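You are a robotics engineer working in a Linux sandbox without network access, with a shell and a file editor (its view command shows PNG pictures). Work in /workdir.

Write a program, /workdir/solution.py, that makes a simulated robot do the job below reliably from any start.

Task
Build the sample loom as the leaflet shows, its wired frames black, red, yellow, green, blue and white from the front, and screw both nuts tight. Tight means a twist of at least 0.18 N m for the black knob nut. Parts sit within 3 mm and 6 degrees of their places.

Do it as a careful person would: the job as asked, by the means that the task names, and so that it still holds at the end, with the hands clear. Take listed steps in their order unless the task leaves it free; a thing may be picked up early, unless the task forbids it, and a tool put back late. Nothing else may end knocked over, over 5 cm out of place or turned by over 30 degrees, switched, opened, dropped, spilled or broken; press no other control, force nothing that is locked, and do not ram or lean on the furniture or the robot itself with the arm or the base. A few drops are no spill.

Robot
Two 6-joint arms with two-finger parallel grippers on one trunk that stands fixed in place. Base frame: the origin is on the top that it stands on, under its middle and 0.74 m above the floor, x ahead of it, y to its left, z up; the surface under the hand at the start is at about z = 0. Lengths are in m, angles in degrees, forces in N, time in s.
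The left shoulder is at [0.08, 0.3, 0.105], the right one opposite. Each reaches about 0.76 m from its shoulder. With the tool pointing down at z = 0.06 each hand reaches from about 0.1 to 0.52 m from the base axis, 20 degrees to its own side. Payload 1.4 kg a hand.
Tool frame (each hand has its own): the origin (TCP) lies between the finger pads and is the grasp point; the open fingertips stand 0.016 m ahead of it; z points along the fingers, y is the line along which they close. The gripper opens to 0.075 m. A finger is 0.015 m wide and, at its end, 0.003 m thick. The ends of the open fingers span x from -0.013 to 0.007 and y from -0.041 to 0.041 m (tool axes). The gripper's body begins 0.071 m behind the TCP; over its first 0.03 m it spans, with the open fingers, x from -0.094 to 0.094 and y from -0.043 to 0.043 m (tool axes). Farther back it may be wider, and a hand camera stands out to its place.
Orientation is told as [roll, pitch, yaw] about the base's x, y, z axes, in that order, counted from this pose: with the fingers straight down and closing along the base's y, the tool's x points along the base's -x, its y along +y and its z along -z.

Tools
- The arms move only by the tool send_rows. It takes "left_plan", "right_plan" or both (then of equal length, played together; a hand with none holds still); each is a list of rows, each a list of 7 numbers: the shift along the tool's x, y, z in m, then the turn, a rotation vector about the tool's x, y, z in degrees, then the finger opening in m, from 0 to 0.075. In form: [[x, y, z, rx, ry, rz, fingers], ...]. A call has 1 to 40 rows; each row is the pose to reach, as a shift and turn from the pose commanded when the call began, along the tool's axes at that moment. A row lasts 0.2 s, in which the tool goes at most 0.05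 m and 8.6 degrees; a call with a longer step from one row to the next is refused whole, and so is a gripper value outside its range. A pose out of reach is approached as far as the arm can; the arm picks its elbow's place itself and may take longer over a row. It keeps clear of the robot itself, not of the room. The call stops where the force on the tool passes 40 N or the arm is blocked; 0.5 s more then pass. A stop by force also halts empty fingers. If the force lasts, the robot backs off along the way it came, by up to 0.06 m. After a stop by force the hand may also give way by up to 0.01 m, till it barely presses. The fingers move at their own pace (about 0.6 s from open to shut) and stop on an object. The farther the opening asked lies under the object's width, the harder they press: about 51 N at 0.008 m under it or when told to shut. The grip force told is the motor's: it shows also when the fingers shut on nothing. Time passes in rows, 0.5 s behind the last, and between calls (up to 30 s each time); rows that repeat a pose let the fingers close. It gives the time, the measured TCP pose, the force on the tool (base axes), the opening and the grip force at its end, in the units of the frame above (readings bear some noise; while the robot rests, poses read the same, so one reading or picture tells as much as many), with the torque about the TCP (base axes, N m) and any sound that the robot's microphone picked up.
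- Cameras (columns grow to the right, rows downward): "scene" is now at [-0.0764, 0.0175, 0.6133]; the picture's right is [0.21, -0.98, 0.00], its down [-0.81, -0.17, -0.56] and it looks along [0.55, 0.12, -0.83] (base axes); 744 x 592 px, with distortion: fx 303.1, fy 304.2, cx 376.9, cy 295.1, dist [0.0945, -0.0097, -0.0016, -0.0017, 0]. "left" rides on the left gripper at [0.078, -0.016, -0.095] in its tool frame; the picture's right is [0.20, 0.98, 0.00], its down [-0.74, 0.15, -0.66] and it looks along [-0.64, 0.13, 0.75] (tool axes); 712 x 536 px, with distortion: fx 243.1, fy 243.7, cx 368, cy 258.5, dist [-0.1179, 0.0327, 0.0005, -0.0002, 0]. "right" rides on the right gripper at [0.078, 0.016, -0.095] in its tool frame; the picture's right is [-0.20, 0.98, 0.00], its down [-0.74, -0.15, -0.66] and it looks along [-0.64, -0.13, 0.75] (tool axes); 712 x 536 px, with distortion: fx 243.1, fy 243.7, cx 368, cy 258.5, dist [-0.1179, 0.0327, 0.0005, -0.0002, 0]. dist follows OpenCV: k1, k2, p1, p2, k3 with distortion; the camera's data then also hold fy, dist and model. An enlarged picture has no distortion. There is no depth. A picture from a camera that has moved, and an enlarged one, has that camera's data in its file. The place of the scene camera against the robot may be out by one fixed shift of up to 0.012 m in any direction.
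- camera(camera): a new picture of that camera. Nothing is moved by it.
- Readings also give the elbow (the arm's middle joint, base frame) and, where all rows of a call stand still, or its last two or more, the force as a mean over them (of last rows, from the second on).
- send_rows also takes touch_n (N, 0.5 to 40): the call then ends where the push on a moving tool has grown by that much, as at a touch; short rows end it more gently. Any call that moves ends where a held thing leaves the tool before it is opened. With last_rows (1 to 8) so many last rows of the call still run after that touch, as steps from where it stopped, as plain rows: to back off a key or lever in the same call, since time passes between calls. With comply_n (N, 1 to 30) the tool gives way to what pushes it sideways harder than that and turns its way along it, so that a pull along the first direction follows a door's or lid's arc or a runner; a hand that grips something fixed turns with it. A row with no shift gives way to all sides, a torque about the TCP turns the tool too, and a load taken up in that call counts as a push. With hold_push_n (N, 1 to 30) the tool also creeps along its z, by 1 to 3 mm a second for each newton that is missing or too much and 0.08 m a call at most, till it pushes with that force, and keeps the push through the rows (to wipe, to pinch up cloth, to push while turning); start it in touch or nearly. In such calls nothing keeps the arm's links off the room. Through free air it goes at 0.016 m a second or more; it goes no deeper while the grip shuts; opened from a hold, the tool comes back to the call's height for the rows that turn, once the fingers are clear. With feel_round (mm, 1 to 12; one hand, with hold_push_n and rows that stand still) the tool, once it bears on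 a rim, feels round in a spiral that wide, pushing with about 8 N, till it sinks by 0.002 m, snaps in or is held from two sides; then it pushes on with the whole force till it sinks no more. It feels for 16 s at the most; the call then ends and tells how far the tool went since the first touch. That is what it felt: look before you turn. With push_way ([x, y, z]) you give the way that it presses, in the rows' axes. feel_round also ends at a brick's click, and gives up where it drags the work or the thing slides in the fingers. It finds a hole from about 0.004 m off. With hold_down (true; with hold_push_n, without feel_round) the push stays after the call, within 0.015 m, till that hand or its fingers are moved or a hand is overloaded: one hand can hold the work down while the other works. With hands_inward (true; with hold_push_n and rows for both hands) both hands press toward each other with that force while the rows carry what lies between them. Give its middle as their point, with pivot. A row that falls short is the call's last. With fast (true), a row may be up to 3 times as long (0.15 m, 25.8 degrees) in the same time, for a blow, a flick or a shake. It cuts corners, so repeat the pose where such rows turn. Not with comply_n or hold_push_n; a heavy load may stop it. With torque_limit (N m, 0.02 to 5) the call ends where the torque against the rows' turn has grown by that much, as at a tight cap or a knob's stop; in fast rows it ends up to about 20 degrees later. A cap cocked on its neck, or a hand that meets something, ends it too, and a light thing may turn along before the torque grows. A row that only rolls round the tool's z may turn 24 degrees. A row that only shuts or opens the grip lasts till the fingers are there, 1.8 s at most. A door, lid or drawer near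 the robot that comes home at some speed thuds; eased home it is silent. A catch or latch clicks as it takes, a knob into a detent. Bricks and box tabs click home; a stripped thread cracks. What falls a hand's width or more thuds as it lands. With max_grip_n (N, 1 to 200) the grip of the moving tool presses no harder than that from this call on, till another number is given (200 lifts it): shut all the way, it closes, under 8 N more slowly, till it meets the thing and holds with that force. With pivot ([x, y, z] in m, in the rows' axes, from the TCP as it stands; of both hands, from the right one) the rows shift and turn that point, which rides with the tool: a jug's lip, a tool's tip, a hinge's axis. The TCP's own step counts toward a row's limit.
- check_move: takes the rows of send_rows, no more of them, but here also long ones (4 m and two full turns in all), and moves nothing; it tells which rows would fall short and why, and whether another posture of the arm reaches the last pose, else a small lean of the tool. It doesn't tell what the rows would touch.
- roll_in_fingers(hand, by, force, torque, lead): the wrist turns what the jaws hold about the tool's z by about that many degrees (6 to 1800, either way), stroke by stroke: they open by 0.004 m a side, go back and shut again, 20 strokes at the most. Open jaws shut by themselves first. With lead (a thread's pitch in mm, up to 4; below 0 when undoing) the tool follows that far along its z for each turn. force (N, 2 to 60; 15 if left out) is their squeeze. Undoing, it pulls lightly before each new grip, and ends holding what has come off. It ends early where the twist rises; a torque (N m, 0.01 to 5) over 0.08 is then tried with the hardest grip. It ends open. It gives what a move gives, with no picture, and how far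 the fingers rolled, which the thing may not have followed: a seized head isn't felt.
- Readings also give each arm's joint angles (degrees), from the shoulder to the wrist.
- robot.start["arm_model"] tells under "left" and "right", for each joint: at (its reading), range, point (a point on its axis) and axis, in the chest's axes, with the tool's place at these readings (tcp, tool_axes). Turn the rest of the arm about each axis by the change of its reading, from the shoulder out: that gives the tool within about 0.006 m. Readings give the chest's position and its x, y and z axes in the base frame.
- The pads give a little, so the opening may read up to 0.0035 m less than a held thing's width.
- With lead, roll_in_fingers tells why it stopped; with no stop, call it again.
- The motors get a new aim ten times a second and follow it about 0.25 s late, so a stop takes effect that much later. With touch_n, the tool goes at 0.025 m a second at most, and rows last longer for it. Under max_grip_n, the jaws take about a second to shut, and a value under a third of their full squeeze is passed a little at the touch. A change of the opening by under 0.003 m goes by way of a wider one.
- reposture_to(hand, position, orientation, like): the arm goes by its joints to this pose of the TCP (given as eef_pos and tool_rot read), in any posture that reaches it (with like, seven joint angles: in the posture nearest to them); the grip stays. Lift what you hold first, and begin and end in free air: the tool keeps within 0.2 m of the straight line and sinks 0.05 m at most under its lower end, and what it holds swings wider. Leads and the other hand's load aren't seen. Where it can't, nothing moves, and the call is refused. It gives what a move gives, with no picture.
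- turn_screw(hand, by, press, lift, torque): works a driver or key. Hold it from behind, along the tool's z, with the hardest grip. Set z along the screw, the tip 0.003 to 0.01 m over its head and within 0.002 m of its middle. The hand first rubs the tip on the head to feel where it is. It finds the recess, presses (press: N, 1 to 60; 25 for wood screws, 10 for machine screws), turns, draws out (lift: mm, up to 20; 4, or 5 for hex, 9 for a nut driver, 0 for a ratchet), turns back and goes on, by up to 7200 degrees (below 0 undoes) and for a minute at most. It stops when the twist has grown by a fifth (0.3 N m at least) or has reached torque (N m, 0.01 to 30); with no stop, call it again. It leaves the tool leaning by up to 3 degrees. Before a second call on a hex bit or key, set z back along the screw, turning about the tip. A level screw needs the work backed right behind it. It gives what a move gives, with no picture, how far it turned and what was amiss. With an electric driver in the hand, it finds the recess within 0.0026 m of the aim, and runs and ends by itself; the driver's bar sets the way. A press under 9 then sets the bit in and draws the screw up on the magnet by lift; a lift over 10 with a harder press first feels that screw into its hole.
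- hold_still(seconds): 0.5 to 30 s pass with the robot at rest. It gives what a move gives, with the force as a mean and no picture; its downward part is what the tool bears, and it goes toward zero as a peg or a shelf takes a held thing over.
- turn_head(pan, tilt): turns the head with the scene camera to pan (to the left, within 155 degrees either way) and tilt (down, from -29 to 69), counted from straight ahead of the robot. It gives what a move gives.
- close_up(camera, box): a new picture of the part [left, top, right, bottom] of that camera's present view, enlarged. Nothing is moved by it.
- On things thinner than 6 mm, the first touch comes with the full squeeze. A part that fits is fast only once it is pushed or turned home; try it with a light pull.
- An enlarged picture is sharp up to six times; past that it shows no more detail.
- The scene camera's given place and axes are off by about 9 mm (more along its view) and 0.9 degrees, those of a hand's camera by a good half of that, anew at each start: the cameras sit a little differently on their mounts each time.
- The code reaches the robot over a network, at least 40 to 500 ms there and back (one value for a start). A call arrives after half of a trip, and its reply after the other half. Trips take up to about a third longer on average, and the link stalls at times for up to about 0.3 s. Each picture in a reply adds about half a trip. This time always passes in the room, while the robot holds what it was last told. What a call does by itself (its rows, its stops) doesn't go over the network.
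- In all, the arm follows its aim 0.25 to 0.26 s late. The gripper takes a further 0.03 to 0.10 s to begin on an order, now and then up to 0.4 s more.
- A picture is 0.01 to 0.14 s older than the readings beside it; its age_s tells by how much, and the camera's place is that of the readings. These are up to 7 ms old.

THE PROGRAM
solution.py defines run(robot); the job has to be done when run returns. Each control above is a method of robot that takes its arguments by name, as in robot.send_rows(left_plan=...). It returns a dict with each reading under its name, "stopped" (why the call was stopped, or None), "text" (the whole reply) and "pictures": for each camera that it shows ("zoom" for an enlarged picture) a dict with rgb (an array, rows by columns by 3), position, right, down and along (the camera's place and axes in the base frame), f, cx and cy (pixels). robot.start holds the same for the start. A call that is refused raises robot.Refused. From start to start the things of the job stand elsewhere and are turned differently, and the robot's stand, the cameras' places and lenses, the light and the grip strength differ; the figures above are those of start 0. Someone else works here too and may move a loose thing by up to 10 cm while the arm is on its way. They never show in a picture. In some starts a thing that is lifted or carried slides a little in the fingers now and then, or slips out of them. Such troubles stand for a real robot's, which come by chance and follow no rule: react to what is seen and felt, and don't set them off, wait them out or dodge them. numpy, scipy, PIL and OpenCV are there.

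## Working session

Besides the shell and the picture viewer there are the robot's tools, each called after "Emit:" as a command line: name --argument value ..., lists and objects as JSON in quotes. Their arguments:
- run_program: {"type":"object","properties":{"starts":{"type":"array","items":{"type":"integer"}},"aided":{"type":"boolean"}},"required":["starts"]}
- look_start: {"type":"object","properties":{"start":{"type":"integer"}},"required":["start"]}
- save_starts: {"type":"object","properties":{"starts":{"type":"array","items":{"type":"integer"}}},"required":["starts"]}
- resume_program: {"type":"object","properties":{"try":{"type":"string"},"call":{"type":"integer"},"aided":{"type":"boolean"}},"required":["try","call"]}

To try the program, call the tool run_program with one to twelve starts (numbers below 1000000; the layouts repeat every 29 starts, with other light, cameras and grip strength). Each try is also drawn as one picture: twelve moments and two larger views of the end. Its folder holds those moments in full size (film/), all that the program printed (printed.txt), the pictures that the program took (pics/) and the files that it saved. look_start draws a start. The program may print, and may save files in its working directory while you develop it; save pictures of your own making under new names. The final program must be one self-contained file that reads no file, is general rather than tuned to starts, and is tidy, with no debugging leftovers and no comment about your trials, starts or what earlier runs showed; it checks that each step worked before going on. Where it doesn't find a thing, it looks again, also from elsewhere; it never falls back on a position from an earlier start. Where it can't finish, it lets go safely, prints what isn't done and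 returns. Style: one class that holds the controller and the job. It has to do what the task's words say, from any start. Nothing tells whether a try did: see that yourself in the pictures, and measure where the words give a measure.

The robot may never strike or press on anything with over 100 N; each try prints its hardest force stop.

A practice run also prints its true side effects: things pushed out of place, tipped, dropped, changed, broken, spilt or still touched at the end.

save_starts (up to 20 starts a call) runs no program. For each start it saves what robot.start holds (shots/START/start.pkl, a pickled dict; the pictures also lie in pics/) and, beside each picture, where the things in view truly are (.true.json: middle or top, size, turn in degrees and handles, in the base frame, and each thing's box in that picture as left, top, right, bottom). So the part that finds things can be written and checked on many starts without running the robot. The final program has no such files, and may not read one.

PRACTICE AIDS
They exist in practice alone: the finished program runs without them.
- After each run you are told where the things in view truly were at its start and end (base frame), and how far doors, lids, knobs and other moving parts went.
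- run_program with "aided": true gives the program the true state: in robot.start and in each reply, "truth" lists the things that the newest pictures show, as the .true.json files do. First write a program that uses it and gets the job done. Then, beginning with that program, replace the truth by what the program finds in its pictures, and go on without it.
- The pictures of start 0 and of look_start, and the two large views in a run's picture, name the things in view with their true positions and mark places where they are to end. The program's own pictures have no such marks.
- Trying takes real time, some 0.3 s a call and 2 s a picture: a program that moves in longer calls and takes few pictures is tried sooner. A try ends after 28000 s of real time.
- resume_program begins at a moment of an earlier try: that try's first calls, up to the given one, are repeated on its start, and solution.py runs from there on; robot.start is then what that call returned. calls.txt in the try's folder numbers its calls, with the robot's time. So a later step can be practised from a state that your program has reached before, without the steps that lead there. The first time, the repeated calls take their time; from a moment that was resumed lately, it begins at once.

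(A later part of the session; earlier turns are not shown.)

```bash
cd /workdir; cat src/d_vision.py src/e_search.py
```

```text
# ---------------------------------------------------------------- fitting shapes to pictures

LUMA = np.array([0.3, 0.5, 0.2], 'f4')
LOG_COLOURS = np.log(np.array(list(COLOURS.values())) + 15.0)
REACH = 7
FEWEST_EDGES = 8


def make_body(name, T, shape=None, parent=None):
    """Something with a pose on its parent. Its slots and lever tie that pose to the shared covariance."""
    return SimpleNamespace(name=name, T=T, shape=shape, parent=parent, slots=np.zeros(0, int), lever=np.eye(6))


def place_of(body):
    return body.T if body.parent is None else place_of(body.parent) @ body.T


def lineage(body):
    return [] if body is None else [body] + lineage(body.parent)


def among(body, bodies):
    return any(body is other for other in bodies)


def camera_pose(picture):
    axes = Rotation.from_matrix(np.c_[picture['right'], picture['down'], picture['along']])
    return pose(picture['position'], axes.as_matrix())


def make_shot(picture, camera):
    return SimpleNamespace(
        image=picture['rgb'].astype('f4'), camera=camera, blurred={},
        focal=np.array([picture['f'], picture.get('fy', picture['f'])]),
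        centre=np.array([picture['cx'], picture['cy']]), dist=picture.get('dist', np.zeros(5)),
        size=np.array(picture['rgb'].shape[1::-1]))


def pixels(shot, points, camera=None):
    """Where points of the base frame lie in a picture; those out of view lie far outside it."""
    camera = place_of(shot.camera) if camera is None else camera
    local = (points - camera[:3, 3]) @ camera[:3, :3]
    flat = local[..., :2] / np.maximum(local[..., 2:], 1e-3)
    flat *= np.minimum(1, 2.4 / np.maximum(np.linalg.norm(flat, axis=-1, keepdims=True), 1e-9))
    x, y = flat[..., 0], flat[..., 1]
    k1, k2, p1, p2, k3 = shot.dist
    r = x * x + y * y
    grow = 1 + r * (k1 + r * (k2 + r * k3))
    bent = np.stack([x * grow + 2 * p1 * x * y + p2 * (r + 2 * x * x),
                     y * grow + p1 * (r + 2 * y * y) + 2 * p2 * x * y], -1)
    return bent * shot.focal + shot.centre


def in_picture(shot, spots, border=4):
    return ((spots > border) & (spots < shot.size - 1 - border)).all(-1)


def colours_at(shot, spots, blur):
    if blur not in shot.blurred:
        shot.blurred[blur] = cv2.GaussianBlur(shot.image, (0, 0), blur)
    grid = spots.reshape(len(spots), -1, 2).astype('f4')
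    found = cv2.remap(shot.blurred[blur], grid, None, cv2.INTER_LINEAR, borderMode=cv2.BORDER_REPLICATE)
    return found.reshape(spots.shape[:-1] + (3,))


def contour(edges, T, eye):
    """The edge samples as they show from a point: places, outward ways, directions, and which face it."""
    eye = (eye - T[:3, 3]) @ T[:3, :3]
    sight = edges.points - eye
    sight -= edges.along * (sight * edges.along).sum(1, keepdims=True)
    across = unit(np.cross(edges.along, sight))
    front1, front2 = (edges.n1 * sight).sum(1) < 0, (edges.n2 * sight).sum(1) < 0
    out = unit(edges.n1 + edges.n2)
    rim = front1 != front2
    out[rim] = (across * np.sign((across * out).sum(1, keepdims=True)))[rim]
    curved = edges.kind == ROUND
    sine = np.minimum(edges.radius / np.maximum(np.linalg.norm(sight, axis=1), 1e-6), 0.9)[:, None]
    out[curved] = (across * np.sqrt(1 - sine ** 2) - unit(sight) * sine)[curved]
    fronting = curved | np.where(edges.kind == CONCAVE, front1 & front2, front1 | front2)
    return carry(T, edges.points + out * edges.radius[:, None]), out @ T[:3, :3].T, edges.along @ T[:3, :3].T, fronting


def visible_edges(shot, targets, scenery, scale, most=600):
    """Sample points on the targets' edges that the camera sees, with the change of colour to expect."""
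    eye = place_of(shot.camera)[:3, 3]
    rows = []
    for index, body in enumerate(targets):
        edges = body.shape.edges
        points, out, along, fronting = contour(edges, place_of(body), eye)
        spots = pixels(shot, points)
        stretch = np.linalg.norm(pixels(shot, points + along * edges.length[:, None]) - spots, axis=1)
        stretch *= fronting & in_picture(shot, spots)
        run = np.cumsum(stretch)
        keep = np.flatnonzero(np.diff(run // max(2 + 1.5 * scale, run[-1] / (2 * most)), prepend=0) > 0)
        rows.append((points[keep], out[keep], along[keep], np.full(len(keep), index), keep,
                     edges.number[keep] + 1000 * index, edges.kind[keep], edges.slack[keep]))
    points, out, along, owner, sample, edge, kind, slack = [np.concatenate(column) for column in zip(*rows)]
    bodies = [(body.shape, place_of(body)) for body in scenery]
    sight = points + out * (slack[:, None] + 0.2 * MM) - eye
    length = np.linalg.norm(sight, axis=1)
    seen = cast(eye, unit(sight), bodies)[0] > length - 0.3 * MM
    points, along, owner, sample, edge, kind, slack, length = [
        a[seen] for a in (points, along, owner, sample, edge, kind, slack, length)]
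    spots = pixels(shot, points)
    across = unit(np.cross(along, points - eye))
    normal = unit(pixels(shot, points + along * 1e-5) - spots)[:, ::-1] * [1, -1]
    zoom = ((pixels(shot, points + across * 1e-5) - spots) * normal).sum(1) / 1e-5
    step = across * (np.sign(zoom) * np.maximum(1.2 * scale / (np.abs(zoom) + 1), slack))[:, None]
    (far1, stuff1, face1, _), (far2, stuff2, face2, _) = [
        cast(eye, unit(points + sign * step - eye), bodies) for sign in (1, -1)]
    change = LOG_COLOURS[stuff1] - LOG_COLOURS[stuff2]
    brighter = change @ LUMA
    tint = change - change.mean(1, keepdims=True)
    tint = 2.0 * unit(tint) * np.minimum(1, np.linalg.norm(tint, axis=1, keepdims=True) / 0.2)
    lean = np.clip(brighter / 0.9 + 0.45 * (face1[:, 2] - face2[:, 2]), -1, 1)
    distinct = (stuff1 != stuff2) | ((face1 * face2).sum(1) < 0.9) | (np.abs(far1 - far2) > 6 * MM)
    keep = distinct & (np.minimum(far1, far2) > length - 0.012 - 8 * np.linalg.norm(step, axis=1))
    crowd = np.bincount(edge[keep], minlength=edge.max(initial=0) + 1)[edge]
    weight = np.where(kind == CONCAVE, 0.5, 1.0) / np.sqrt(1 + crowd / 8)
    weight /= np.maximum(1, cKDTree(spots[keep]).query_ball_point(spots, 7 * scale, return_length=True) / 4.7)
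    local = np.zeros_like(points)
    for index, body in enumerate(targets):
        local[owner == index] = carry(inverse(place_of(body)), points[owner == index])
    return SimpleNamespace(
        local=local[keep], owner=owner[keep], sample=sample[keep], normal=normal[keep], weight=weight[keep],
        zoom=np.abs(zoom[keep]), unsigned=(1 / (1 + np.abs(lean)))[keep].astype('f4'),
        signed=(tint + (lean / (1 + np.abs(lean)))[:, None] * LUMA)[keep].astype('f4'))


def edge_motion(shot, marks, targets, free):
    """The samples' pixels, and how these move with the whitened steps of the free bodies."""
    points = np.zeros_like(marks.local)
    for index, body in enumerate(targets):
        points[marks.owner == index] = carry(place_of(body), marks.local[marks.owner == index])
    spots = pixels(shot, points)
    slope = np.stack([pixels(shot, points + way * 1e-6) - spots for way in np.eye(3)], -1) / 1e-6
    motion = 0
    for body, root in free:
        T = place_of(body)
        sign = np.array([among(body, lineage(target)) for target in targets], float)[marks.owner]
        sign -= among(body, lineage(shot.camera))
        shift = slope @ T[:3, :3] * sign[:, None, None]
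        motion = motion + np.concatenate([shift, np.cross(carry(inverse(T), points)[:, None], shift)], -1) @ root
    return spots, motion


def edge_response(change, marks, rows=slice(None)):
    """How well relative changes of colour (sample, place, colour) agree with the edge expected."""
    return np.abs(change @ LUMA) * marks.unsigned[rows, None] + np.einsum('npc,nc->np', change, marks.signed[rows])


def saturate(response):
    response = np.maximum(response, 0) ** 2
    return response / (response + 0.12 ** 2)


def edge_candidates(shot, marks, spots, scale):
    """The best few edges across each sample: their offsets in pixels and their strengths."""
    steps = np.arange(-REACH - 2, REACH + 3) * scale
    tangent = marks.normal[:, ::-1] * [1, -1]
    grid = (spots[:, None, None] + steps[:, None, None] * marks.normal[:, None, None]
            + np.array([-1.5, 0, 1.5])[:, None] * scale * tangent[:, None, None])
    profile = colours_at(shot, grid, 0.6 * scale).mean(2)
    level = profile.mean(1, keepdims=True) + 15
    response = edge_response((profile[:, 2:] - profile[:, :-2]) / level, marks) * 1.5
    before, here, after = response[:, :-2], response[:, 1:-1], response[:, 2:]
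    strength = saturate(here) * ((here > before) & (here >= after))
    offset = steps[2:-2] + scale * 0.5 * (after - before) / np.maximum(2 * here - before - after, 1e-6)
    best = np.argsort(-strength, axis=1)[:, :3]
    return np.take_along_axis(offset, best, 1), np.take_along_axis(strength, best, 1)


def fit(shot, targets, scenery, cov, rng, beam=6):
    """Finds the poses of the uncertain bodies and the camera that lay the targets' edges on the picture's.

    Nothing is changed. The result tells the share of the outline that found an edge, the poses, and
    the step and covariance of the shared estimate; it is None if too little is in view.
    """
    chains = [b for body in targets + [shot.camera] for b in lineage(body)]
    bodies = list({id(b): b for b in chains if len(b.slots)}.values())
    shared = np.hstack([cov[:, b.slots] @ b.lever.T for b in bodies])
    values, vectors = np.linalg.eigh(np.vstack([b.lever @ shared[b.slots] for b in bodies]))
    vectors, deviations = vectors[:, values > 1e-11], np.sqrt(values[values > 1e-11])
    free = list(zip(bodies, np.split(vectors * deviations, len(bodies))))
    before = [body.T for body in bodies]

    def move(state):
        for (body, root), T in zip(free, before):
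            body.T = T @ nudge(root @ state)

    def outline(state, scale):
        move(state)
        return visible_edges(shot, targets, scenery, scale)

    def settle(state, marks, scale, widths):
        move(state)
        spots, motion = edge_motion(shot, marks, targets, free)
        found, strength = edge_candidates(shot, marks, spots, scale)
        slope, blur = np.einsum('na,nak->nk', marks.normal, motion), np.hypot(0.8 * scale, 0.15 * MM * marks.zoom)
        step = np.zeros(len(state))
        for width in widths:
            near = strength * np.exp(-0.5 * ((found - (slope @ step)[:, None]) / (width * blur[:, None])) ** 2)
            share = near / (near.sum(1, keepdims=True) + 0.25) * (marks.weight / blur ** 2 / width)[:, None]
            normal = np.eye(len(state)) + slope.T @ (slope * share.sum(1)[:, None])
            step = np.linalg.solve(normal, slope.T @ (share * found).sum(1) - state)
        state = state + step
        support = marks.weight @ near.max(1) / (marks.weight.sum() + 3)
        return SimpleNamespace(state=state, support=support, score=support - 0.002 * (state @ state), normal=normal)

    def search():
        rest = np.zeros(len(deviations))
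        marks = outline(rest, 1)
        if len(marks.owner) < FEWEST_EDGES:
            return None
        doubt = np.sqrt(np.median((edge_motion(shot, marks, targets, free)[1] ** 2).sum((1, 2))))
        ladder = 2 ** np.arange(int(np.clip(np.log2(doubt / 4), 0, 2)), -1, -1)
        coarse = outline(rest, ladder[0]) if ladder[0] > 1 else marks
        coarse = coarse if len(coarse.owner) >= FEWEST_EDGES else marks
        guesses = [rest] + likely_states(shot, coarse, *edge_motion(shot, coarse, targets, free), ladder[0],
                                         int(np.clip(12 * doubt ** 2, 300, 12000)), beam if doubt > 2.5 else 1, rng)
        for scale in ladder:
            fits = []
            for state in guesses:
                own = outline(state, scale) if len(ladder) > 1 else marks
                if len(own.owner) >= FEWEST_EDGES:
                    first = settle(state, own, scale, np.geomspace(3, 1.3, 8))
                    fits.append(settle(first.state, own, scale, np.geomspace(1.8, 1, 8)))
            fits.sort(key=lambda f: -f.score)
            guesses = [f.state for f in fits[:max(2, len(fits) // 2)]]
        marks = outline(guesses[0], 1) if guesses else None
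        if marks is None or len(marks.owner) < FEWEST_EDGES:
            return None
        result = settle(guesses[0], marks, 1, np.geomspace(1.5, 1, 10))
        gain = shared @ vectors / deviations
        result.step, result.count = gain @ result.state, len(marks.owner)
        result.cov = cov - gain @ (np.eye(len(rest)) - np.linalg.inv(result.normal)) @ gain.T
        return result

    outcome = search()
    move(np.zeros(len(deviations)))
    return outcome


def likely_states(shot, marks, spots, motion, scale, trials, wanted, rng):
    """Tries random steps of the bodies and returns the best few that differ from each other."""
    states = rng.standard_normal((trials, motion.shape[-1])) * rng.uniform(0.3, 1.3, (trials, 1))
    rows = np.unique(np.linspace(0, len(spots) - 1, 200).astype(int))
    moved = (spots[rows, :, None] + motion[rows] @ states.T).transpose(0, 2, 1).astype('f4')
    one, other = [colours_at(shot, moved + sign * 1.5 * scale * marks.normal[rows, None].astype('f4'), 0.8 * scale)
                  for sign in BOTH]
    found = saturate(0.6 * edge_response((one - other) / ((one + other) / 2 + 15), marks, rows))
    scores = marks.weight[rows] @ found / marks.weight[rows].sum() - 0.002 * (states ** 2).sum(1)
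    shifts, best = moved[::10].transpose(1, 0, 2) / scale, []
    for _ in range(wanted):
        best.append(scores.argmax())
        scores[np.linalg.norm(shifts - shifts[best[-1]], axis=2).mean(1) < 2.5] = -9
    return list(states[best])


# ---------------------------------------------------------------- searching a picture

def projection(shot):
    """The matrix that takes points of the base frame into an undistorted picture."""
    return np.vstack([np.c_[np.diag(shot.focal), shot.centre], [0, 0, 1]]) @ inverse(place_of(shot.camera))[:3]


def overhead(shot, scenery, points, pitch):
    """The picture as if the camera looked straight down, and a mask of where it shows none of the scenery."""
    eye = place_of(shot.camera)[:3, 3]
    flat = (points - eye)[:, :2] * [1, -1] * eye[2] / np.maximum(eye[2] - points[:, 2:], 0.4 * eye[2]) / pitch
    view = SimpleNamespace(camera=make_body('overhead', pose(eye, rot('x', 180))), blurred={}, dist=np.zeros(5),
                           focal=np.full(2, eye[2] / pitch), centre=8 - flat.min(0), size=np.ptp(flat, axis=0).astype(int) + 16)
    warp = projection(shot)[:, :3] @ np.linalg.inv(projection(view)[:, :3])
    blur = max(0.5, 0.4 * shot.focal[0] * pitch / np.linalg.norm(points.mean(0) - eye))
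    view.image = cv2.warpPerspective(cv2.GaussianBlur(shot.image, (0, 0), blur), warp, tuple(view.size),
                                     flags=cv2.INTER_LINEAR | cv2.WARP_INVERSE_MAP, borderMode=cv2.BORDER_REPLICATE)
    grid = np.stack(np.meshgrid(*[(np.arange(size // 4) + 0.5) * size / (size // 4) for size in view.size]), -1)
    rays = unit(np.c_[(grid.reshape(-1, 2) - view.centre) / view.focal * [1, -1], -np.ones(grid.size // 2)])
    clear = (cast(eye, rays, [(b.shape, place_of(b)) for b in scenery])[3] < 0) & in_picture(shot, pixels(shot, eye + rays))
    return view, cv2.resize(clear.reshape(grid.shape[:2]).astype('f4'), tuple(view.size))


def spot(shot, shape, rests, scenery, centre, half, step=0.004):
    """Lays a shape's outline on an undistorted picture, in each way of resting, at each place of a grid.

    Returns the best poses round the centre with their scores, the best first.
    """
    reach = carry(np.array(rests), shape.corners).reshape(-1, 3)
    reach = np.array([reach.min(0), reach.max(0)]) + np.outer((-1, 1), [*half, 0])
    view, mask = overhead(shot, scenery, centre + np.array(list(itertools.product(*reach.T))), 0.45 * step)
    levels = np.log(cv2.GaussianBlur(view.image, (0, 0), 0.6) + 15)
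    slopes = [cv2.Sobel(levels, -1, *way, scale=0.3) for way in ((1, 0), (0, 1))]
    project, ways, answers = projection(view), {}, {}

    def answer(way, unsigned, *signed):
        if way not in ways:
            cos, sin = np.cos(way * np.pi / 8), np.sin(way * np.pi / 8)
            ways[way] = (cv2.addWeighted(slopes[0], cos, slopes[1], sin, 0),
                         np.abs(cv2.addWeighted(slopes[0], -sin, slopes[1], cos, 0) @ LUMA))
        across, askew = ways[way]
        response = np.abs(across @ LUMA) * (unsigned / 4) + across @ (np.array(signed, 'f4') / 4) - askew
        return (cv2.dilate(saturate(response), np.ones((3, 3))) - 0.15) * mask

    size = tuple((2 * np.asarray(half) / step + 1).astype(int))
    corner = np.array([-half[0], -half[1], 0])
    best, which = np.zeros(size[::-1], 'f4'), np.zeros(size[::-1], int)
    for index, rest in enumerate(rests):
        body = make_body('sought', pose(centre) @ rest, shape)
        marks = visible_edges(view, [body], [body], 0.7, 60)
        if len(marks.owner) < FEWEST_EDGES:
            continue
        rows = np.searchsorted(np.cumsum(marks.weight), (np.arange(48) + 0.5) / 48 * marks.weight.sum())
        keys = np.c_[np.arctan2(marks.normal[:, 1], marks.normal[:, 0]) * 8 / np.pi, 4 * marks.unsigned, 4 * marks.signed]
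        total = np.zeros_like(best)
        for key, point in zip(map(tuple, np.round(keys[rows]).tolist()), carry(body.T, marks.local[rows]) + corner):
            if key not in answers:
                answers[key] = answer(*key)
            grid = np.c_[project[:, :2] * step, project @ np.r_[point, 1]]
            total += cv2.warpPerspective(answers[key], grid, size, flags=cv2.INTER_NEAREST | cv2.WARP_INVERSE_MAP)
        which[total > best], best = index, np.maximum(best, total)
    rows, columns = np.nonzero((best == cv2.dilate(best, np.ones((7, 7)))) & (best > 4))
    found = [(best[r, c] / 48, pose(centre + corner + [c * step, r * step, 0]) @ rests[which[r, c]])
             for r, c in zip(rows, columns)]
    return sorted(found, key=lambda entry: -entry[0])[:40]


def colour_misfit(shot, body, scenery, rng):
    """How far a thing's hue, taken against the table's, is from its drawing's."""
    eye, T = place_of(shot.camera)[:3, 3], place_of(body)
    near = rng.uniform(body.shape.low, body.shape.high, (300, 3))
    points = carry(T, np.vstack([near, near + rng.normal(0, 0.05, near.shape)]))
    points = points[in_picture(shot, pixels(shot, points))]
    _, material, _, met = cast(eye, unit(points - eye), [(b.shape, place_of(b)) for b in [body] + scenery])
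    if min((met == 0).sum(), (met < 0).sum()) < 10:
        return 0.0
    excess = np.log(colours_at(shot, pixels(shot, points), 0.8) + 15) - LOG_COLOURS[material]
    return np.std(np.median(excess[met == 0], axis=0) - np.median(excess[met < 0], axis=0))


def top_colour(shot, T):
    """The colour, as logarithms, along the top bar of a wired frame."""
    points = np.array([(0, y, z) for y, z in ((-45, 62), (-30, 62), (30, 62), (45, 62), (-5, 82), (5, 82))]) * MM
    return np.log(np.median(colours_at(shot, pixels(shot, carry(T, points)), 0.8), axis=0) + 15)


def name_colours(colours):
    """The frames' names for six colours, whatever the light's own colour."""
    expected = LOG_COLOURS[[MATERIALS.index(name) for name in FRAMES]]
    misfit = ((colours - colours.mean(0))[:, None] - (expected - expected.mean(0))) @ (np.eye(3) - 0.2)
    return [FRAMES[index] for index in linear_sum_assignment((misfit ** 2).sum(-1))[1]]
```

```bash
cd /workdir; cat src/f1_grips.py src/f2_paths.py src/g_robot.py
```

```text
# ---------------------------------------------------------------- grips

def holds(name):
    """Where a part can be pinched: place, heading of the tool, width, height of the fingertips' lowest corner, cost."""
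    if name == 'side':
        return [((x, 0, z), 0, 12, z - 12, abs(x) * 0.02 + (103 - z) * 0.01) for x in (-32, -16, 0, 16, 32) for z in (103, 85)]
    if name in FRAMES:
        return [((0, 0, 72), 90, 6, 64, 0), ((0, 0, 68), 90, 6, 55, 0), ((0, 0, 73), 0, 22, 65, 0.6)]
    if name == 'nut':
        return [((0, 0, 2), 0, 29, -4, 0)]
    width, reach, depths = {'bar': (16, 45, (5,)), 'rail': (40, 60, (3.5,)), 'cloth': (22.6, 30, (8, 5.5, 3.5)),
                            'warp': (28, 30, (9, 6, 3.5))}[name]
    return [((0, y, 1), 90, width, -depth, abs(y) * 0.03 + (depths[0] - depth) * 0.4)
            for y in np.linspace(-reach, reach, 7) for depth in depths]


def symmetries(name):
    """Turns that leave a part as it is, as far as gripping and fitting it go, and what each costs."""
    rolls = range(-40, 41, 8) if name in ('cloth', 'warp') else (0,)
    turns = list(itertools.product(range(0, 360, 10 if name == 'nut' else 180), rolls))
    return np.array([offset(yaw=yaw, pitch=roll) for yaw, roll in turns]), np.array([0.02 * abs(roll) for _, roll in turns])


def make_grips(name, shape, mount):
    """The tool's poses, in a part's frame, in which the fingers hold it and nothing else of the hand meets it."""
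    grips = []
    for place, yaw, width, lowest, cost in holds(name):
        tilts = np.arange(-35, 61, 5)
        tools = tool_pose(np.zeros(3), yaw, tilts)
        tips, pads = carry(tools, np.array([(-3.9, 0, 16), (6.1, 0, 16)]) * MM), carry(tools, np.array([(0, 0, 9)]) * MM)
        tools[:, :2, 3] = np.array(place[:2]) * MM - pads[:, 0, :2]
        tools[:, 2, 3] = lowest * MM - tips[..., 2].min(1)
        fingers, housing = hand_balls(mount, (width + 2) * MM)
        clear = ((clearance(tools, fingers, [(shape, pose())], False) > 0)
                 & (clearance(tools, housing, [(shape, pose())], False) > 4 * MM))
        costs = cost + 0.015 * np.abs(tilts - 10) + 0.08 * np.maximum(0, tilts - 45)
        grips.append(SimpleNamespace(tools=tools[clear], width=width * MM, costs=costs[clear]))
    return [grip for grip in grips if len(grip.tools)]


def withdrawn(tools, distance):
    """Tool poses moved up, but square to the fingers' closing line, so that these pass a part on both sides."""
    closing = tools[..., :3, 1]
    way = unit([0, 0, 1] - closing * closing[..., 2:])
    return pose(tools[..., :3, 3] + way * np.asarray(distance)[..., None] / np.maximum(way[..., 2:], 0.5), tools[..., :3, :3])


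def height_to_clear(tools, shape, T):
    """How far the tool has to rise for its fingertips to be well above a part."""
    tips = carry(tools, np.array([(0, 0, 0.016)]))[..., 0, 2]
    return np.clip(carry(T, shape.corners)[:, 2].max() + 0.022 - tips, 0.025, 0.09)


# ---------------------------------------------------------------- paths

JOINT_LEVERS = np.array([0.4, 0.45, 0.35, 0.25, 0.22, 0.13]) * DEG


def joint_distance(a, b):
    """Roughly how far the hand travels between two postures."""
    return np.linalg.norm((a - b) * JOINT_LEVERS, axis=-1)


def joint_line(a, b, step):
    return np.linspace(a, b, int(joint_distance(a, b) / step) + 2)[1:]


def plan_path(hand, start, goal, room, rng):
    """Postures to pass on the way to the goal, as far from things as can be had; None if there is no way."""
    at_start, at_goal = room(np.array([start, goal])) - 1.5 * MM
    lifted = np.array([joint_angles(hand, raised(forward(hand, np.array([start, goal])), height))
                       for height in (0, 0.03, 0.06, 0.1, 0.15, 0.2)]).clip(JOINT_LOW + 3, JOINT_HIGH - 3)
    for margin in (0.03, 0.02, 0.014, 0.01, 0.007, 0.005):
        def passable(a, b):
            line = joint_line(a, b, max(0.012, margin))
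            needed = np.minimum(at_start + 0.2 * joint_distance(line, start), at_goal + 0.2 * joint_distance(line, goal))
            return (room(line) >= np.minimum(needed, margin)).all()

        if passable(start, goal):
            return [goal]
        first, last = np.moveaxis(rng.choice(lifted, 240), 1, 0)
        middles = first + (last - first) * rng.uniform(-0.3, 1.3, (240, 1)).clip(0, 1)
        vias = np.vstack([*lifted[1:], middles + rng.standard_normal((240, 6)) * rng.uniform(2, 20, (240, 1))])
        vias = vias[(leeway(vias) > 1) & (forward(hand, vias)[:, 0, 3] < 0.66)]
        vias = vias[room(vias) >= np.minimum(margin, max(at_start, at_goal) + 0.005)]
        lengths = (joint_distance(start, vias)[:, None] + joint_distance(vias[:, None], vias) + joint_distance(vias, goal)
                   + rng.uniform(0.02, 0.12, (len(vias), len(vias))) * (1 - np.eye(len(vias))))
        leaves, arrives, tries = {}, {}, 0
        for i, j in zip(*np.unravel_index(np.argsort(lengths, axis=None), lengths.shape)):
            if i not in leaves:
                leaves[i] = passable(start, vias[i])
            if leaves[i] and j not in arrives:
                arrives[j] = passable(vias[j], goal)
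            if leaves[i] and arrives[j]:
                if i == j or passable(vias[i], vias[j]):
                    return [vias[i], goal] if i == j else [vias[i], vias[j], goal]
                tries += 1
            if tries > 60 or lengths[i, j] > joint_distance(start, goal) + 0.012 / margin:
                break
    return None


def rows_between(start, poses, shift=0.046, turn=8.0):
    """The poses with as many more between them as keep each step within a row's limits."""
    rows = []
    for T in poses:
        step = gap(start, T)
        count = int(max(np.linalg.norm(step[:3]) / shift, np.linalg.norm(step[3:]) / DEG / turn)) + 1
        rows.extend(between(start, T, np.arange(1, count + 1) / count))
        start = T
    return np.array(rows)


def best_correction(lever, error):
    """The joint step that best removes a scaled error, given that each joint that moves stops a little off."""
    best, least = np.zeros(6), error @ error
    for chosen in itertools.product((0.0, 1.0), repeat=6):
        used = lever * chosen
        step = np.linalg.solve(used.T @ used + 0.3 * np.eye(6), used.T @ error)
        cost = ((error - used @ step) ** 2).sum() + ((used * STOP_SCATTER) ** 2).sum() + 0.3 * step @ step
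        if cost < least and np.abs(step[np.array(chosen) > 0]).min(initial=1) > 0.05:
            best, least = step, cost
    return best


# ---------------------------------------------------------------- the controller and the job

class Setback(Exception):
    """A step did not work out as planned."""


PARKED = np.array([112, 20, 55, 82, 0, 0])
ARM_ERRORS = np.array([[1.0, 1.0, 1.0, 2.0, 2.5, 3.5], [0, 0.4, 0.5, 1.5, 1.5, 0.5], [0.06] * 6])
BACKLASH = np.array([-0.12, 0, 0, 0, -0.05, -0.05])
ARM_RESIDUAL = spread(1.2, 0.3)
SLIDES = np.array([1, 0, 1, 0, 1, 0])
WIDE_SLIP = spread([6, 0.3, 6], [0.5, 10, 0.5])
SIDE_PLAY = spread([0.35, 0.35, 0.1], [0.5, 0.06, 0.12])
KIT = ('base', 'leaflet', 'full rack', 'side', 'side', 'warp', 'cloth', 'rail', 'bar', 'bar', 'nut', 'nut', 'stand')
STEPS = ([('side', offset(y=side * GROOVE, z=16)) for side in (-1, 1)]
         + [('warp', offset(80, z=51)), ('cloth', offset(-80, z=51)), ('bar', offset(111, z=68)), ('bar', offset(-111, z=68))]
         + [(name, offset(x, z=46)) for name, x in reversed(list(zip(FRAMES, SLOTS)))]
         + [('rail', offset(z=137))] + [('nut', offset(y=side * STUD, z=151)) for side in (-1, 1)])
ENTRY = {'warp': 45, 'cloth': 45, 'bar': 20, 'rail': 24, 'nut': 12, **dict.fromkeys(FRAMES, 85)}
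RUB = ((2.5, 0, 0), (-2.5, 0, 0), (0, 2, 0), (0, -2, 0), (0, 0, 1.5), (0, 0, -1.5))
HELD_UP, SEATED = 5.5 * MM, 2.8 * MM
ATTEMPTS, TRIES_PER_GRIP = 16, 5
STROKE, PITCH, LIGHT_GRIP, TIGHT = 100, 1.25 * MM, 11, 0.36
SURROUNDINGS = np.array([(x, y, 0) for x in BOTH for y in BOTH]) * 0.19
RAISED = {'side': 3.0, 'leaflet': 3.0}
USUAL_TURNS = {'base': 15, 'full rack': 9, 'stand': 9, 'leaflet': 9, 'side': 12, 'nut': 0}
SURE = {'cloth': 0.4, 'stand': 0.42, 'bar': 0.55, 'rail': 0.55, 'nut': 0.55}


class LoomBuilder:
    """Keeps one estimate of the arms, the cameras and the things on the table, and builds the loom with it."""

    def __init__(self, robot):
        self.robot, self.rng, self.kit = robot, np.random.default_rng(0), make_kit()
        self.cov, self.tracked, self.lenses = np.zeros((0, 0)), [], {}
        self.things = [make_body('mast', pose(), self.kit['mast'])]
        self.things += [make_body('foot', pose(place), self.kit['foot']) for place in FOOT.values()]
        self.lost = [self.add_thing(name) for name in KIT]
        self.base, self.marks, self.job = self.lost[0], self.lost[:1], None
        self.head = self.add_camera('scene', None, spread(9, 0.9))
        self.arms = [self.add_arm(hand) for hand in SIDE]
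        self.sense(robot.start)
        self.calibrate_mounts()

    # ------------------------------------------------------------ the estimate

    def track(self, body, cov):
        """Takes a body into the estimate, or forgets what was known of it."""
        if not len(body.slots):
            body.slots = len(self.cov) + np.arange(len(cov))
            self.cov = np.pad(self.cov, (0, len(cov)))
            self.tracked.append(body)
        self.cov[body.slots], self.cov[:, body.slots] = 0, 0
        self.cov[np.ix_(body.slots, body.slots)] = cov
        return body

    def loosen(self, body, cov):
        self.cov[np.ix_(body.slots[-6:], body.slots[-6:])] += cov

    def fade(self, body, kept, cov):
        """Forgets a share of what was known of a body's pose."""
        slots = body.slots[-6:]
        self.cov[slots] *= np.reshape(kept, (-1, 1))
        self.cov[:, slots] *= kept
        self.loosen(body, cov)

    def accept(self, result):
        self.cov = (result.cov + result.cov.T) / 2
        for body in self.tracked:
            body.T = body.T @ nudge(body.lever @ result.step[body.slots])
        for arm in self.arms:
            fitted = arm.tool.T
            arm.errors = arm.errors + result.step[arm.tool.slots[:-6]].reshape(3, 6)
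            self.pose_arm(arm)
            arm.residual = gap(forward(arm.hand, arm.joints), fitted)
            arm.tool.T = fitted

    def motion(self, body, T):
        """How a frame at T that rides on the body moves, in its own axes, with each figure of the estimate."""
        lever = np.zeros((6, len(self.cov)))
        for link in lineage(body):
            if len(link.slots):
                lever[:, link.slots] += adjoint(inverse(T) @ place_of(link)) @ link.lever
        return lever

    def doubt(self, body, other, T):
        """The deviations of a frame at T on one body against another body."""
        lever = self.motion(body, T) - self.motion(other, T)
        return np.sqrt(np.abs(np.diag(lever @ self.cov @ lever.T)))

    def put(self, body, T, cov, parent=None):
        body.T, body.parent, body.lever = T if parent is None else inverse(place_of(parent)) @ T, parent, np.eye(6)
        self.track(body, cov)

    def put_as_seen(self, body, T, camera):
        """Sets a thing on the table where a camera shows it, and as wrong as that camera is."""
        self.put(body, T, np.zeros((6, 6)))
        sight = carry(inverse(T), place_of(camera)[None, :3, 3])[0]
        lever = np.diag([1.0, 1, 0, 0, 0, 1])
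        lever[:2, 2] = -sight[:2] / sight[2]
        lever = lever @ self.motion(camera, T)
        self.cov[body.slots] = lever @ self.cov
        self.cov[:, body.slots] = self.cov @ lever.T
        self.loosen(body, spread([4, 4, RAISED.get(body.name, 0.2)], [0.15, 0.15, 2.5]))

    def add_camera(self, name, parent, cov):
        picture = self.robot.start['pictures'][name]
        T = camera_pose(picture) if parent is None else inverse(parent.T) @ camera_pose(picture)
        camera = self.track(make_body(name, T, parent=parent), cov)
        self.lenses[name] = make_shot(picture, camera)
        return camera

    def add_arm(self, hand):
        """An arm's errors are, for each joint, an offset, a sag under its weight and a backlash."""
        T = read_pose(self.robot.start, hand)
        tool = self.track(make_body(hand, T, self.kit['palm']), np.diag(np.r_[ARM_ERRORS.ravel() ** 2, np.diag(ARM_RESIDUAL)]))
        return SimpleNamespace(
            hand=hand, tool=tool, camera=self.add_camera(hand, tool, spread([4.5, 4.5, 5.5], 0.4)),
            fingers=[make_body('finger', pose(), self.kit[hand, side], tool) for side in BOTH],
            limbs=[make_body('limb', pose(), self.kit['limb']) for _ in range(2)],
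            aim=T, read=joint_angles(hand, T), way=np.zeros(6), play=np.zeros(6), droop=np.zeros(6),
            errors=np.array([np.zeros(6), np.zeros(6), BACKLASH]), residual=np.zeros(6),
            opening=OPEN, width=OPEN, load=None, least=0.0, parked=False, synced=False, shunned=[])

    def pose_arm(self, arm):
        causes = np.array([np.ones(6), weight_on_joints(arm.hand, arm.read), arm.way])
        arm.joints = arm.read + (arm.errors * causes).sum(0)
        points, _, T = arm_chain(arm.hand, arm.joints)
        arm.tool.T = T @ nudge(arm.residual)
        slope = jacobian(arm.hand, arm.joints) * DEG
        arm.tool.lever = np.hstack([slope * cause for cause in causes] + [np.eye(6)])
        for finger, side in zip(arm.fingers, BOTH):
            finger.T = pose((0, side * arm.width / 2, 0))
        for limb, a, b in zip(arm.limbs, points[1:], points[2:]):
            limb.T = facing(a, b)

    def sense(self, reply):
        """Follows the arms by their readings; what the arms' errors do not explain fades as they move."""
        self.reply = reply
        for arm in self.arms:
            read = joint_angles(arm.hand, read_pose(reply, arm.hand))
            moved, arm.read, arm.width = read - arm.read, read, reply[arm.hand + '_grip_width']
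            arm.way = np.clip(arm.way + moved / 0.14, -1, 1)
            kept = np.exp(-np.linalg.norm(moved) / 20)
            arm.residual = arm.residual * kept
            self.fade(arm.tool, kept, (1 - kept ** 2) * ARM_RESIDUAL)
            self.pose_arm(arm)

    def call(self, control, **arguments):
        try:
            self.sense(getattr(self.robot, control)(**arguments))
        except self.robot.Refused as refusal:
            raise Setback(f'{control} was refused: {refusal}') from None
        return self.reply

    # ------------------------------------------------------------ moving

    def postures(self, arm, tools):
        return joint_angles(arm.hand, tools @ inverse(nudge(arm.residual)))

    def obstacles(self, arm, *ignored):
        others = [body for other in self.arms if other is not arm for body in (other.tool, *other.limbs)]
        return [(body.shape, place_of(body)) for body in self.things + others if not among(body, (arm.load, *ignored))]

    def room(self, arm, joints, balls, obstacles):
        """How far the hand, as the balls fill it, and the forearm stay from things in each posture."""
        points, _, tools = arm_chain(arm.hand, joints)
        forearms = facing(points[:, 2], points[:, 3])
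        return np.min([clearance(tools, balls, obstacles), clearance(forearms, FOREARM_BALLS, obstacles) + 0.005,
                       upper_arm_gap(arm.hand, joints, balls[::3]) - 0.012], axis=0)

    def send(self, arm, poses, **options):
        """Plays poses as rows. Returns False if the arm was stopped or could not get there."""
        rows = rows_between(arm.aim, poses)
        while len(rows):
            turned = np.cumsum(np.linalg.norm(gap(np.concatenate([[arm.aim], rows[:-1]]), rows)[:, 3:], axis=1))
            part, rows = np.split(rows, [min(40, np.searchsorted(turned, 170 * DEG))])
            steps = gap(arm.aim, part)
            plan = np.c_[steps[:, :3], steps[:, 3:] / DEG, np.full(len(part), arm.opening)]
            reply = self.call('send_rows', **{arm.hand + '_plan': plan.tolist()}, **options)
            arm.aim, arm.parked = part[-1], False
            short = any('out of reach' in key for key in reply)
            if short:
                arm.shunned.append(arm.joints)
            if short or reply['stopped']:
                arm.aim = read_pose(reply, arm.hand)
                for each in self.arms:
                    self.sync(each)
                return False
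        return True

    def sync(self, arm):
        """Makes the pose that the robot holds as commanded, which rows are counted from, equal to the aim."""
        turn = Rotation.from_matrix(arm.aim[:3, :3] @ DOWN).as_euler('xyz', degrees=True)
        try:
            reply = self.call('reposture_to', hand=arm.hand, position=arm.aim[:3, 3].tolist(), orientation=turn.tolist(),
                              like=list(self.reply[arm.hand + '_joint angles']))
            arm.synced = not reply['stopped']
        except Setback:
            arm.synced = False

    def follow(self, arm, path, free=True):
        """Leads the arm through postures. Each joint is told as much more as its friction will hold it back."""
        start, last, aim = arm.read, arm.joints.copy(), joint_angles(arm.hand, arm.aim)
        behind, way, aims = aim - start - arm.droop, np.zeros(6), []
        for joints in path:
            going, weight = np.abs(joints - last) > 0.04, weight_on_joints(arm.hand, joints)
            way = np.where(going, np.sign(joints - last), way)
            read = joints - (arm.errors * [np.ones(6), weight, way]).sum(0)
            play = JOINT_PLAY + PLAY_PER_LOAD * np.abs(weight) + arm.play
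            lead = np.maximum(play, np.minimum(way * behind, play + 0.3) * (np.abs(read - start) < 0.5) * free)
            if not aims and len(path) > 1:
                aims.append(np.where(going & (way * behind < 0.7 * play), start + arm.droop + 0.7 * way * play, aim))
            aim, last = np.where(going, read + arm.droop + way * lead, aim), np.where(going, joints, last)
            aims.append(aim)
        arrived = self.send(arm, forward(arm.hand, np.clip(aims, JOINT_LOW - [2, 2, 8, 2, 2, 2], JOINT_HIGH + 2)))
        if arrived and free and arm.synced:
            surplus = (aim - arm.read - arm.droop - way * play) * (way * arm.way > 0.9) * (np.abs(arm.read - start) > 0.12)
            arm.play = np.clip(arm.play + 0.12 * way * surplus, -0.5 * JOINT_PLAY, 0.8 * JOINT_PLAY)
            arm.droop = np.clip(arm.droop + 0.12 * surplus, -0.5, 0.5)
        if arm.load is not None and arm.width < arm.least:
            raise Setback('it slipped out of the fingers')
        return arrived

    def glide(self, arm, tools, pace=5.0, free=True):
        """Moves the true tool along straight lines, by so many millimetres a row; if not free, it may touch things."""
        path = self.postures(arm, rows_between(arm.tool.T, tools, pace * MM, 0.45 * pace))
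        if leeway(path).min() < min(-4, leeway(arm.joints) - 1):
            arm.shunned.append(arm.joints)
            raise Setback('the way is out of reach')
        if not self.follow(arm, path, free) and free:
            raise Setback('the hand was stopped')

    def settle(self, arm, goal, focus, tolerance):
        """Brings a frame that rides on the tool to a goal, as far as the readings tell."""
        for _ in range(7):
            error = gap(arm.tool.T @ focus, goal) / tolerance
            lever = adjoint(inverse(focus)) @ jacobian(arm.hand, arm.joints) * DEG / tolerance[:, None]
            step = best_correction(lever, error)
            if np.abs(error).max() < 1 or not step.any():
                return
            if np.abs(error).max() > 8:
                self.glide(arm, [goal @ inverse(focus)], 10)
            elif not self.follow(arm, [arm.joints + step]):
                raise Setback('the hand was stopped')

    def travel(self, arm, goal):
        """Takes the arm, and what it holds, round everything else to a posture."""
        balls, obstacles = np.vstack(hand_balls(arm.camera.T, max(arm.opening, arm.width))), self.obstacles(arm)
        if arm.load is not None:
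            balls = np.vstack([balls, np.c_[carry(arm.load.T, arm.load.shape.balls[:, :3]), arm.load.shape.balls[:, 3]]])
        corners = plan_path(arm.hand, arm.joints, goal, lambda q: self.room(arm, q, balls, obstacles), self.rng)
        if corners is None:
            raise Setback('no free way for the arm')
        path, last = [], arm.joints
        for corner in corners:
            line = joint_line(last, corner, 0.03)
            path += [(last + line[0]) / 2, *line[:-1], (corner + [last, *line][-2]) / 2, corner]
            last = corner
        if not self.follow(arm, path):
            raise Setback('the arm was stopped on its way')
        self.sync(arm)

    def park(self, arm):
        if not arm.parked:
            self.travel(arm, PARKED * [SIDE[arm.hand], 1, 1, 1, 1, 1])
            arm.parked = True

    def take_up(self, arm):
        """Clears the table for one arm."""
        for other in self.arms:
            if other is not arm:
                self.park(other)

    def set_fingers(self, arm, opening, **options):
        arm.opening = float(np.clip(opening, 0, OPEN))
        self.send(arm, [arm.aim], **options)

    # ------------------------------------------------------------ looking

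    def scenery(self):
        return self.things + [body for arm in self.arms for body in (arm.tool, *arm.fingers, *arm.limbs)]

    def photograph(self, camera, points, border=12):
        """An enlarged picture that takes in the points, as far as they are in view."""
        lens = self.lenses[camera.name]
        spots = np.clip(pixels(lens, points), 0, lens.size)
        low, high = spots.min(0) - border, spots.max(0) + border
        size = lens.size * np.clip(((high - low) / lens.size).max(), 0.17, 1)
        low = np.clip((low + high - size) / 2, 0, lens.size - size)
        reply = self.robot.close_up(camera=camera.name, box=np.r_[low, low + size].astype(int).tolist())
        if camera.parent is not None:
            self.loosen(camera.parent, spread(0.25, 0.06))
        self.loosen(camera, spread(0.04, 0.012))
        return make_shot(reply['pictures']['zoom'], camera)

    def see(self, shot, targets, enough=0.3, doubt=None):
        """Improves the estimate by a picture of the targets. Returns whether they were seen.

        Where they fit badly, they are tried again with that much more doubt about the first one's pose.
        """
        best, slots = None, np.ix_(targets[0].slots, targets[0].slots)
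        for extra in [0] + [doubt] * (doubt is not None):
            cov = self.cov.copy()
            cov[slots] += extra
            result = fit(shot, targets, self.scenery(), cov, self.rng)
            if result and result.count >= (25 if targets[0].name == 'nut' else 50) and result.score > enough:
                best, enough = result, result.score + 0.05
                if result.score > 0.5:
                    break
        if best:
            self.accept(best)
        return best is not None

    def find(self, body, views, any_turn=False):
        """Searches pictures, each with its centre and half size on the table, for a thing that rests there."""
        turn = 90 if any_turn and body.name != 'nut' else USUAL_TURNS.get(body.name, 90)
        rests = [offset(z=body.shape.rest / MM, yaw=yaw) for yaw in np.arange(-turn, turn + 1, 3)]
        others = [b for b in self.scenery() if not among(body, lineage(b))]
        found = [(score, T, shot) for shot, *area in views for score, T in spot(shot, body.shape, rests, others, *area)]
        taken = [(b.shape, place_of(b)) for b in self.things if among(b, others) and b.name not in ('stand', 'foot')]
        found = [(score - 0.2 * sum(np.linalg.norm(T[:3, 3] - place) < 0.02 for place in body.missed), T, shot)
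                 for score, T, shot in found if clearance(T[None], body.shape.balls, taken, False)[0] > -2.5 * MM]
        found.sort(key=lambda entry: -entry[0])
        if body is self.base and len(self.marks) > 1:
            found.insert(0, (0.0, body.T, min(views, key=lambda view: np.linalg.norm(view[1] - body.T[:3, 3]))[0]))
        before, best = (body.T, body.parent, self.cov.copy()), None
        for score, T, shot in found[:4]:
            if best is not None and score < 0.8 * found[0][0]:
                break
            self.put_as_seen(body, T, shot.camera)
            result = fit(shot, [body], self.scenery() + [body], self.cov, self.rng, 2)
            if result is not None and result.count >= 20:
                result.score -= 0.06 * sum(np.linalg.norm(T[:3, 3] - place) < 0.02 for place in body.missed)
                result.score -= 2 * max(0, colour_misfit(shot, body, others, self.rng) - 0.12) * (body.name in ('cloth', 'warp'))
                if result.score > (best[1].score if best else SURE.get(body.name, 0.45)):
                    best = T, result
        if best is None:
            body.T, body.parent, self.cov = before
            return False
        body.T = best[0]
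        self.accept(best[1])
        return True
```

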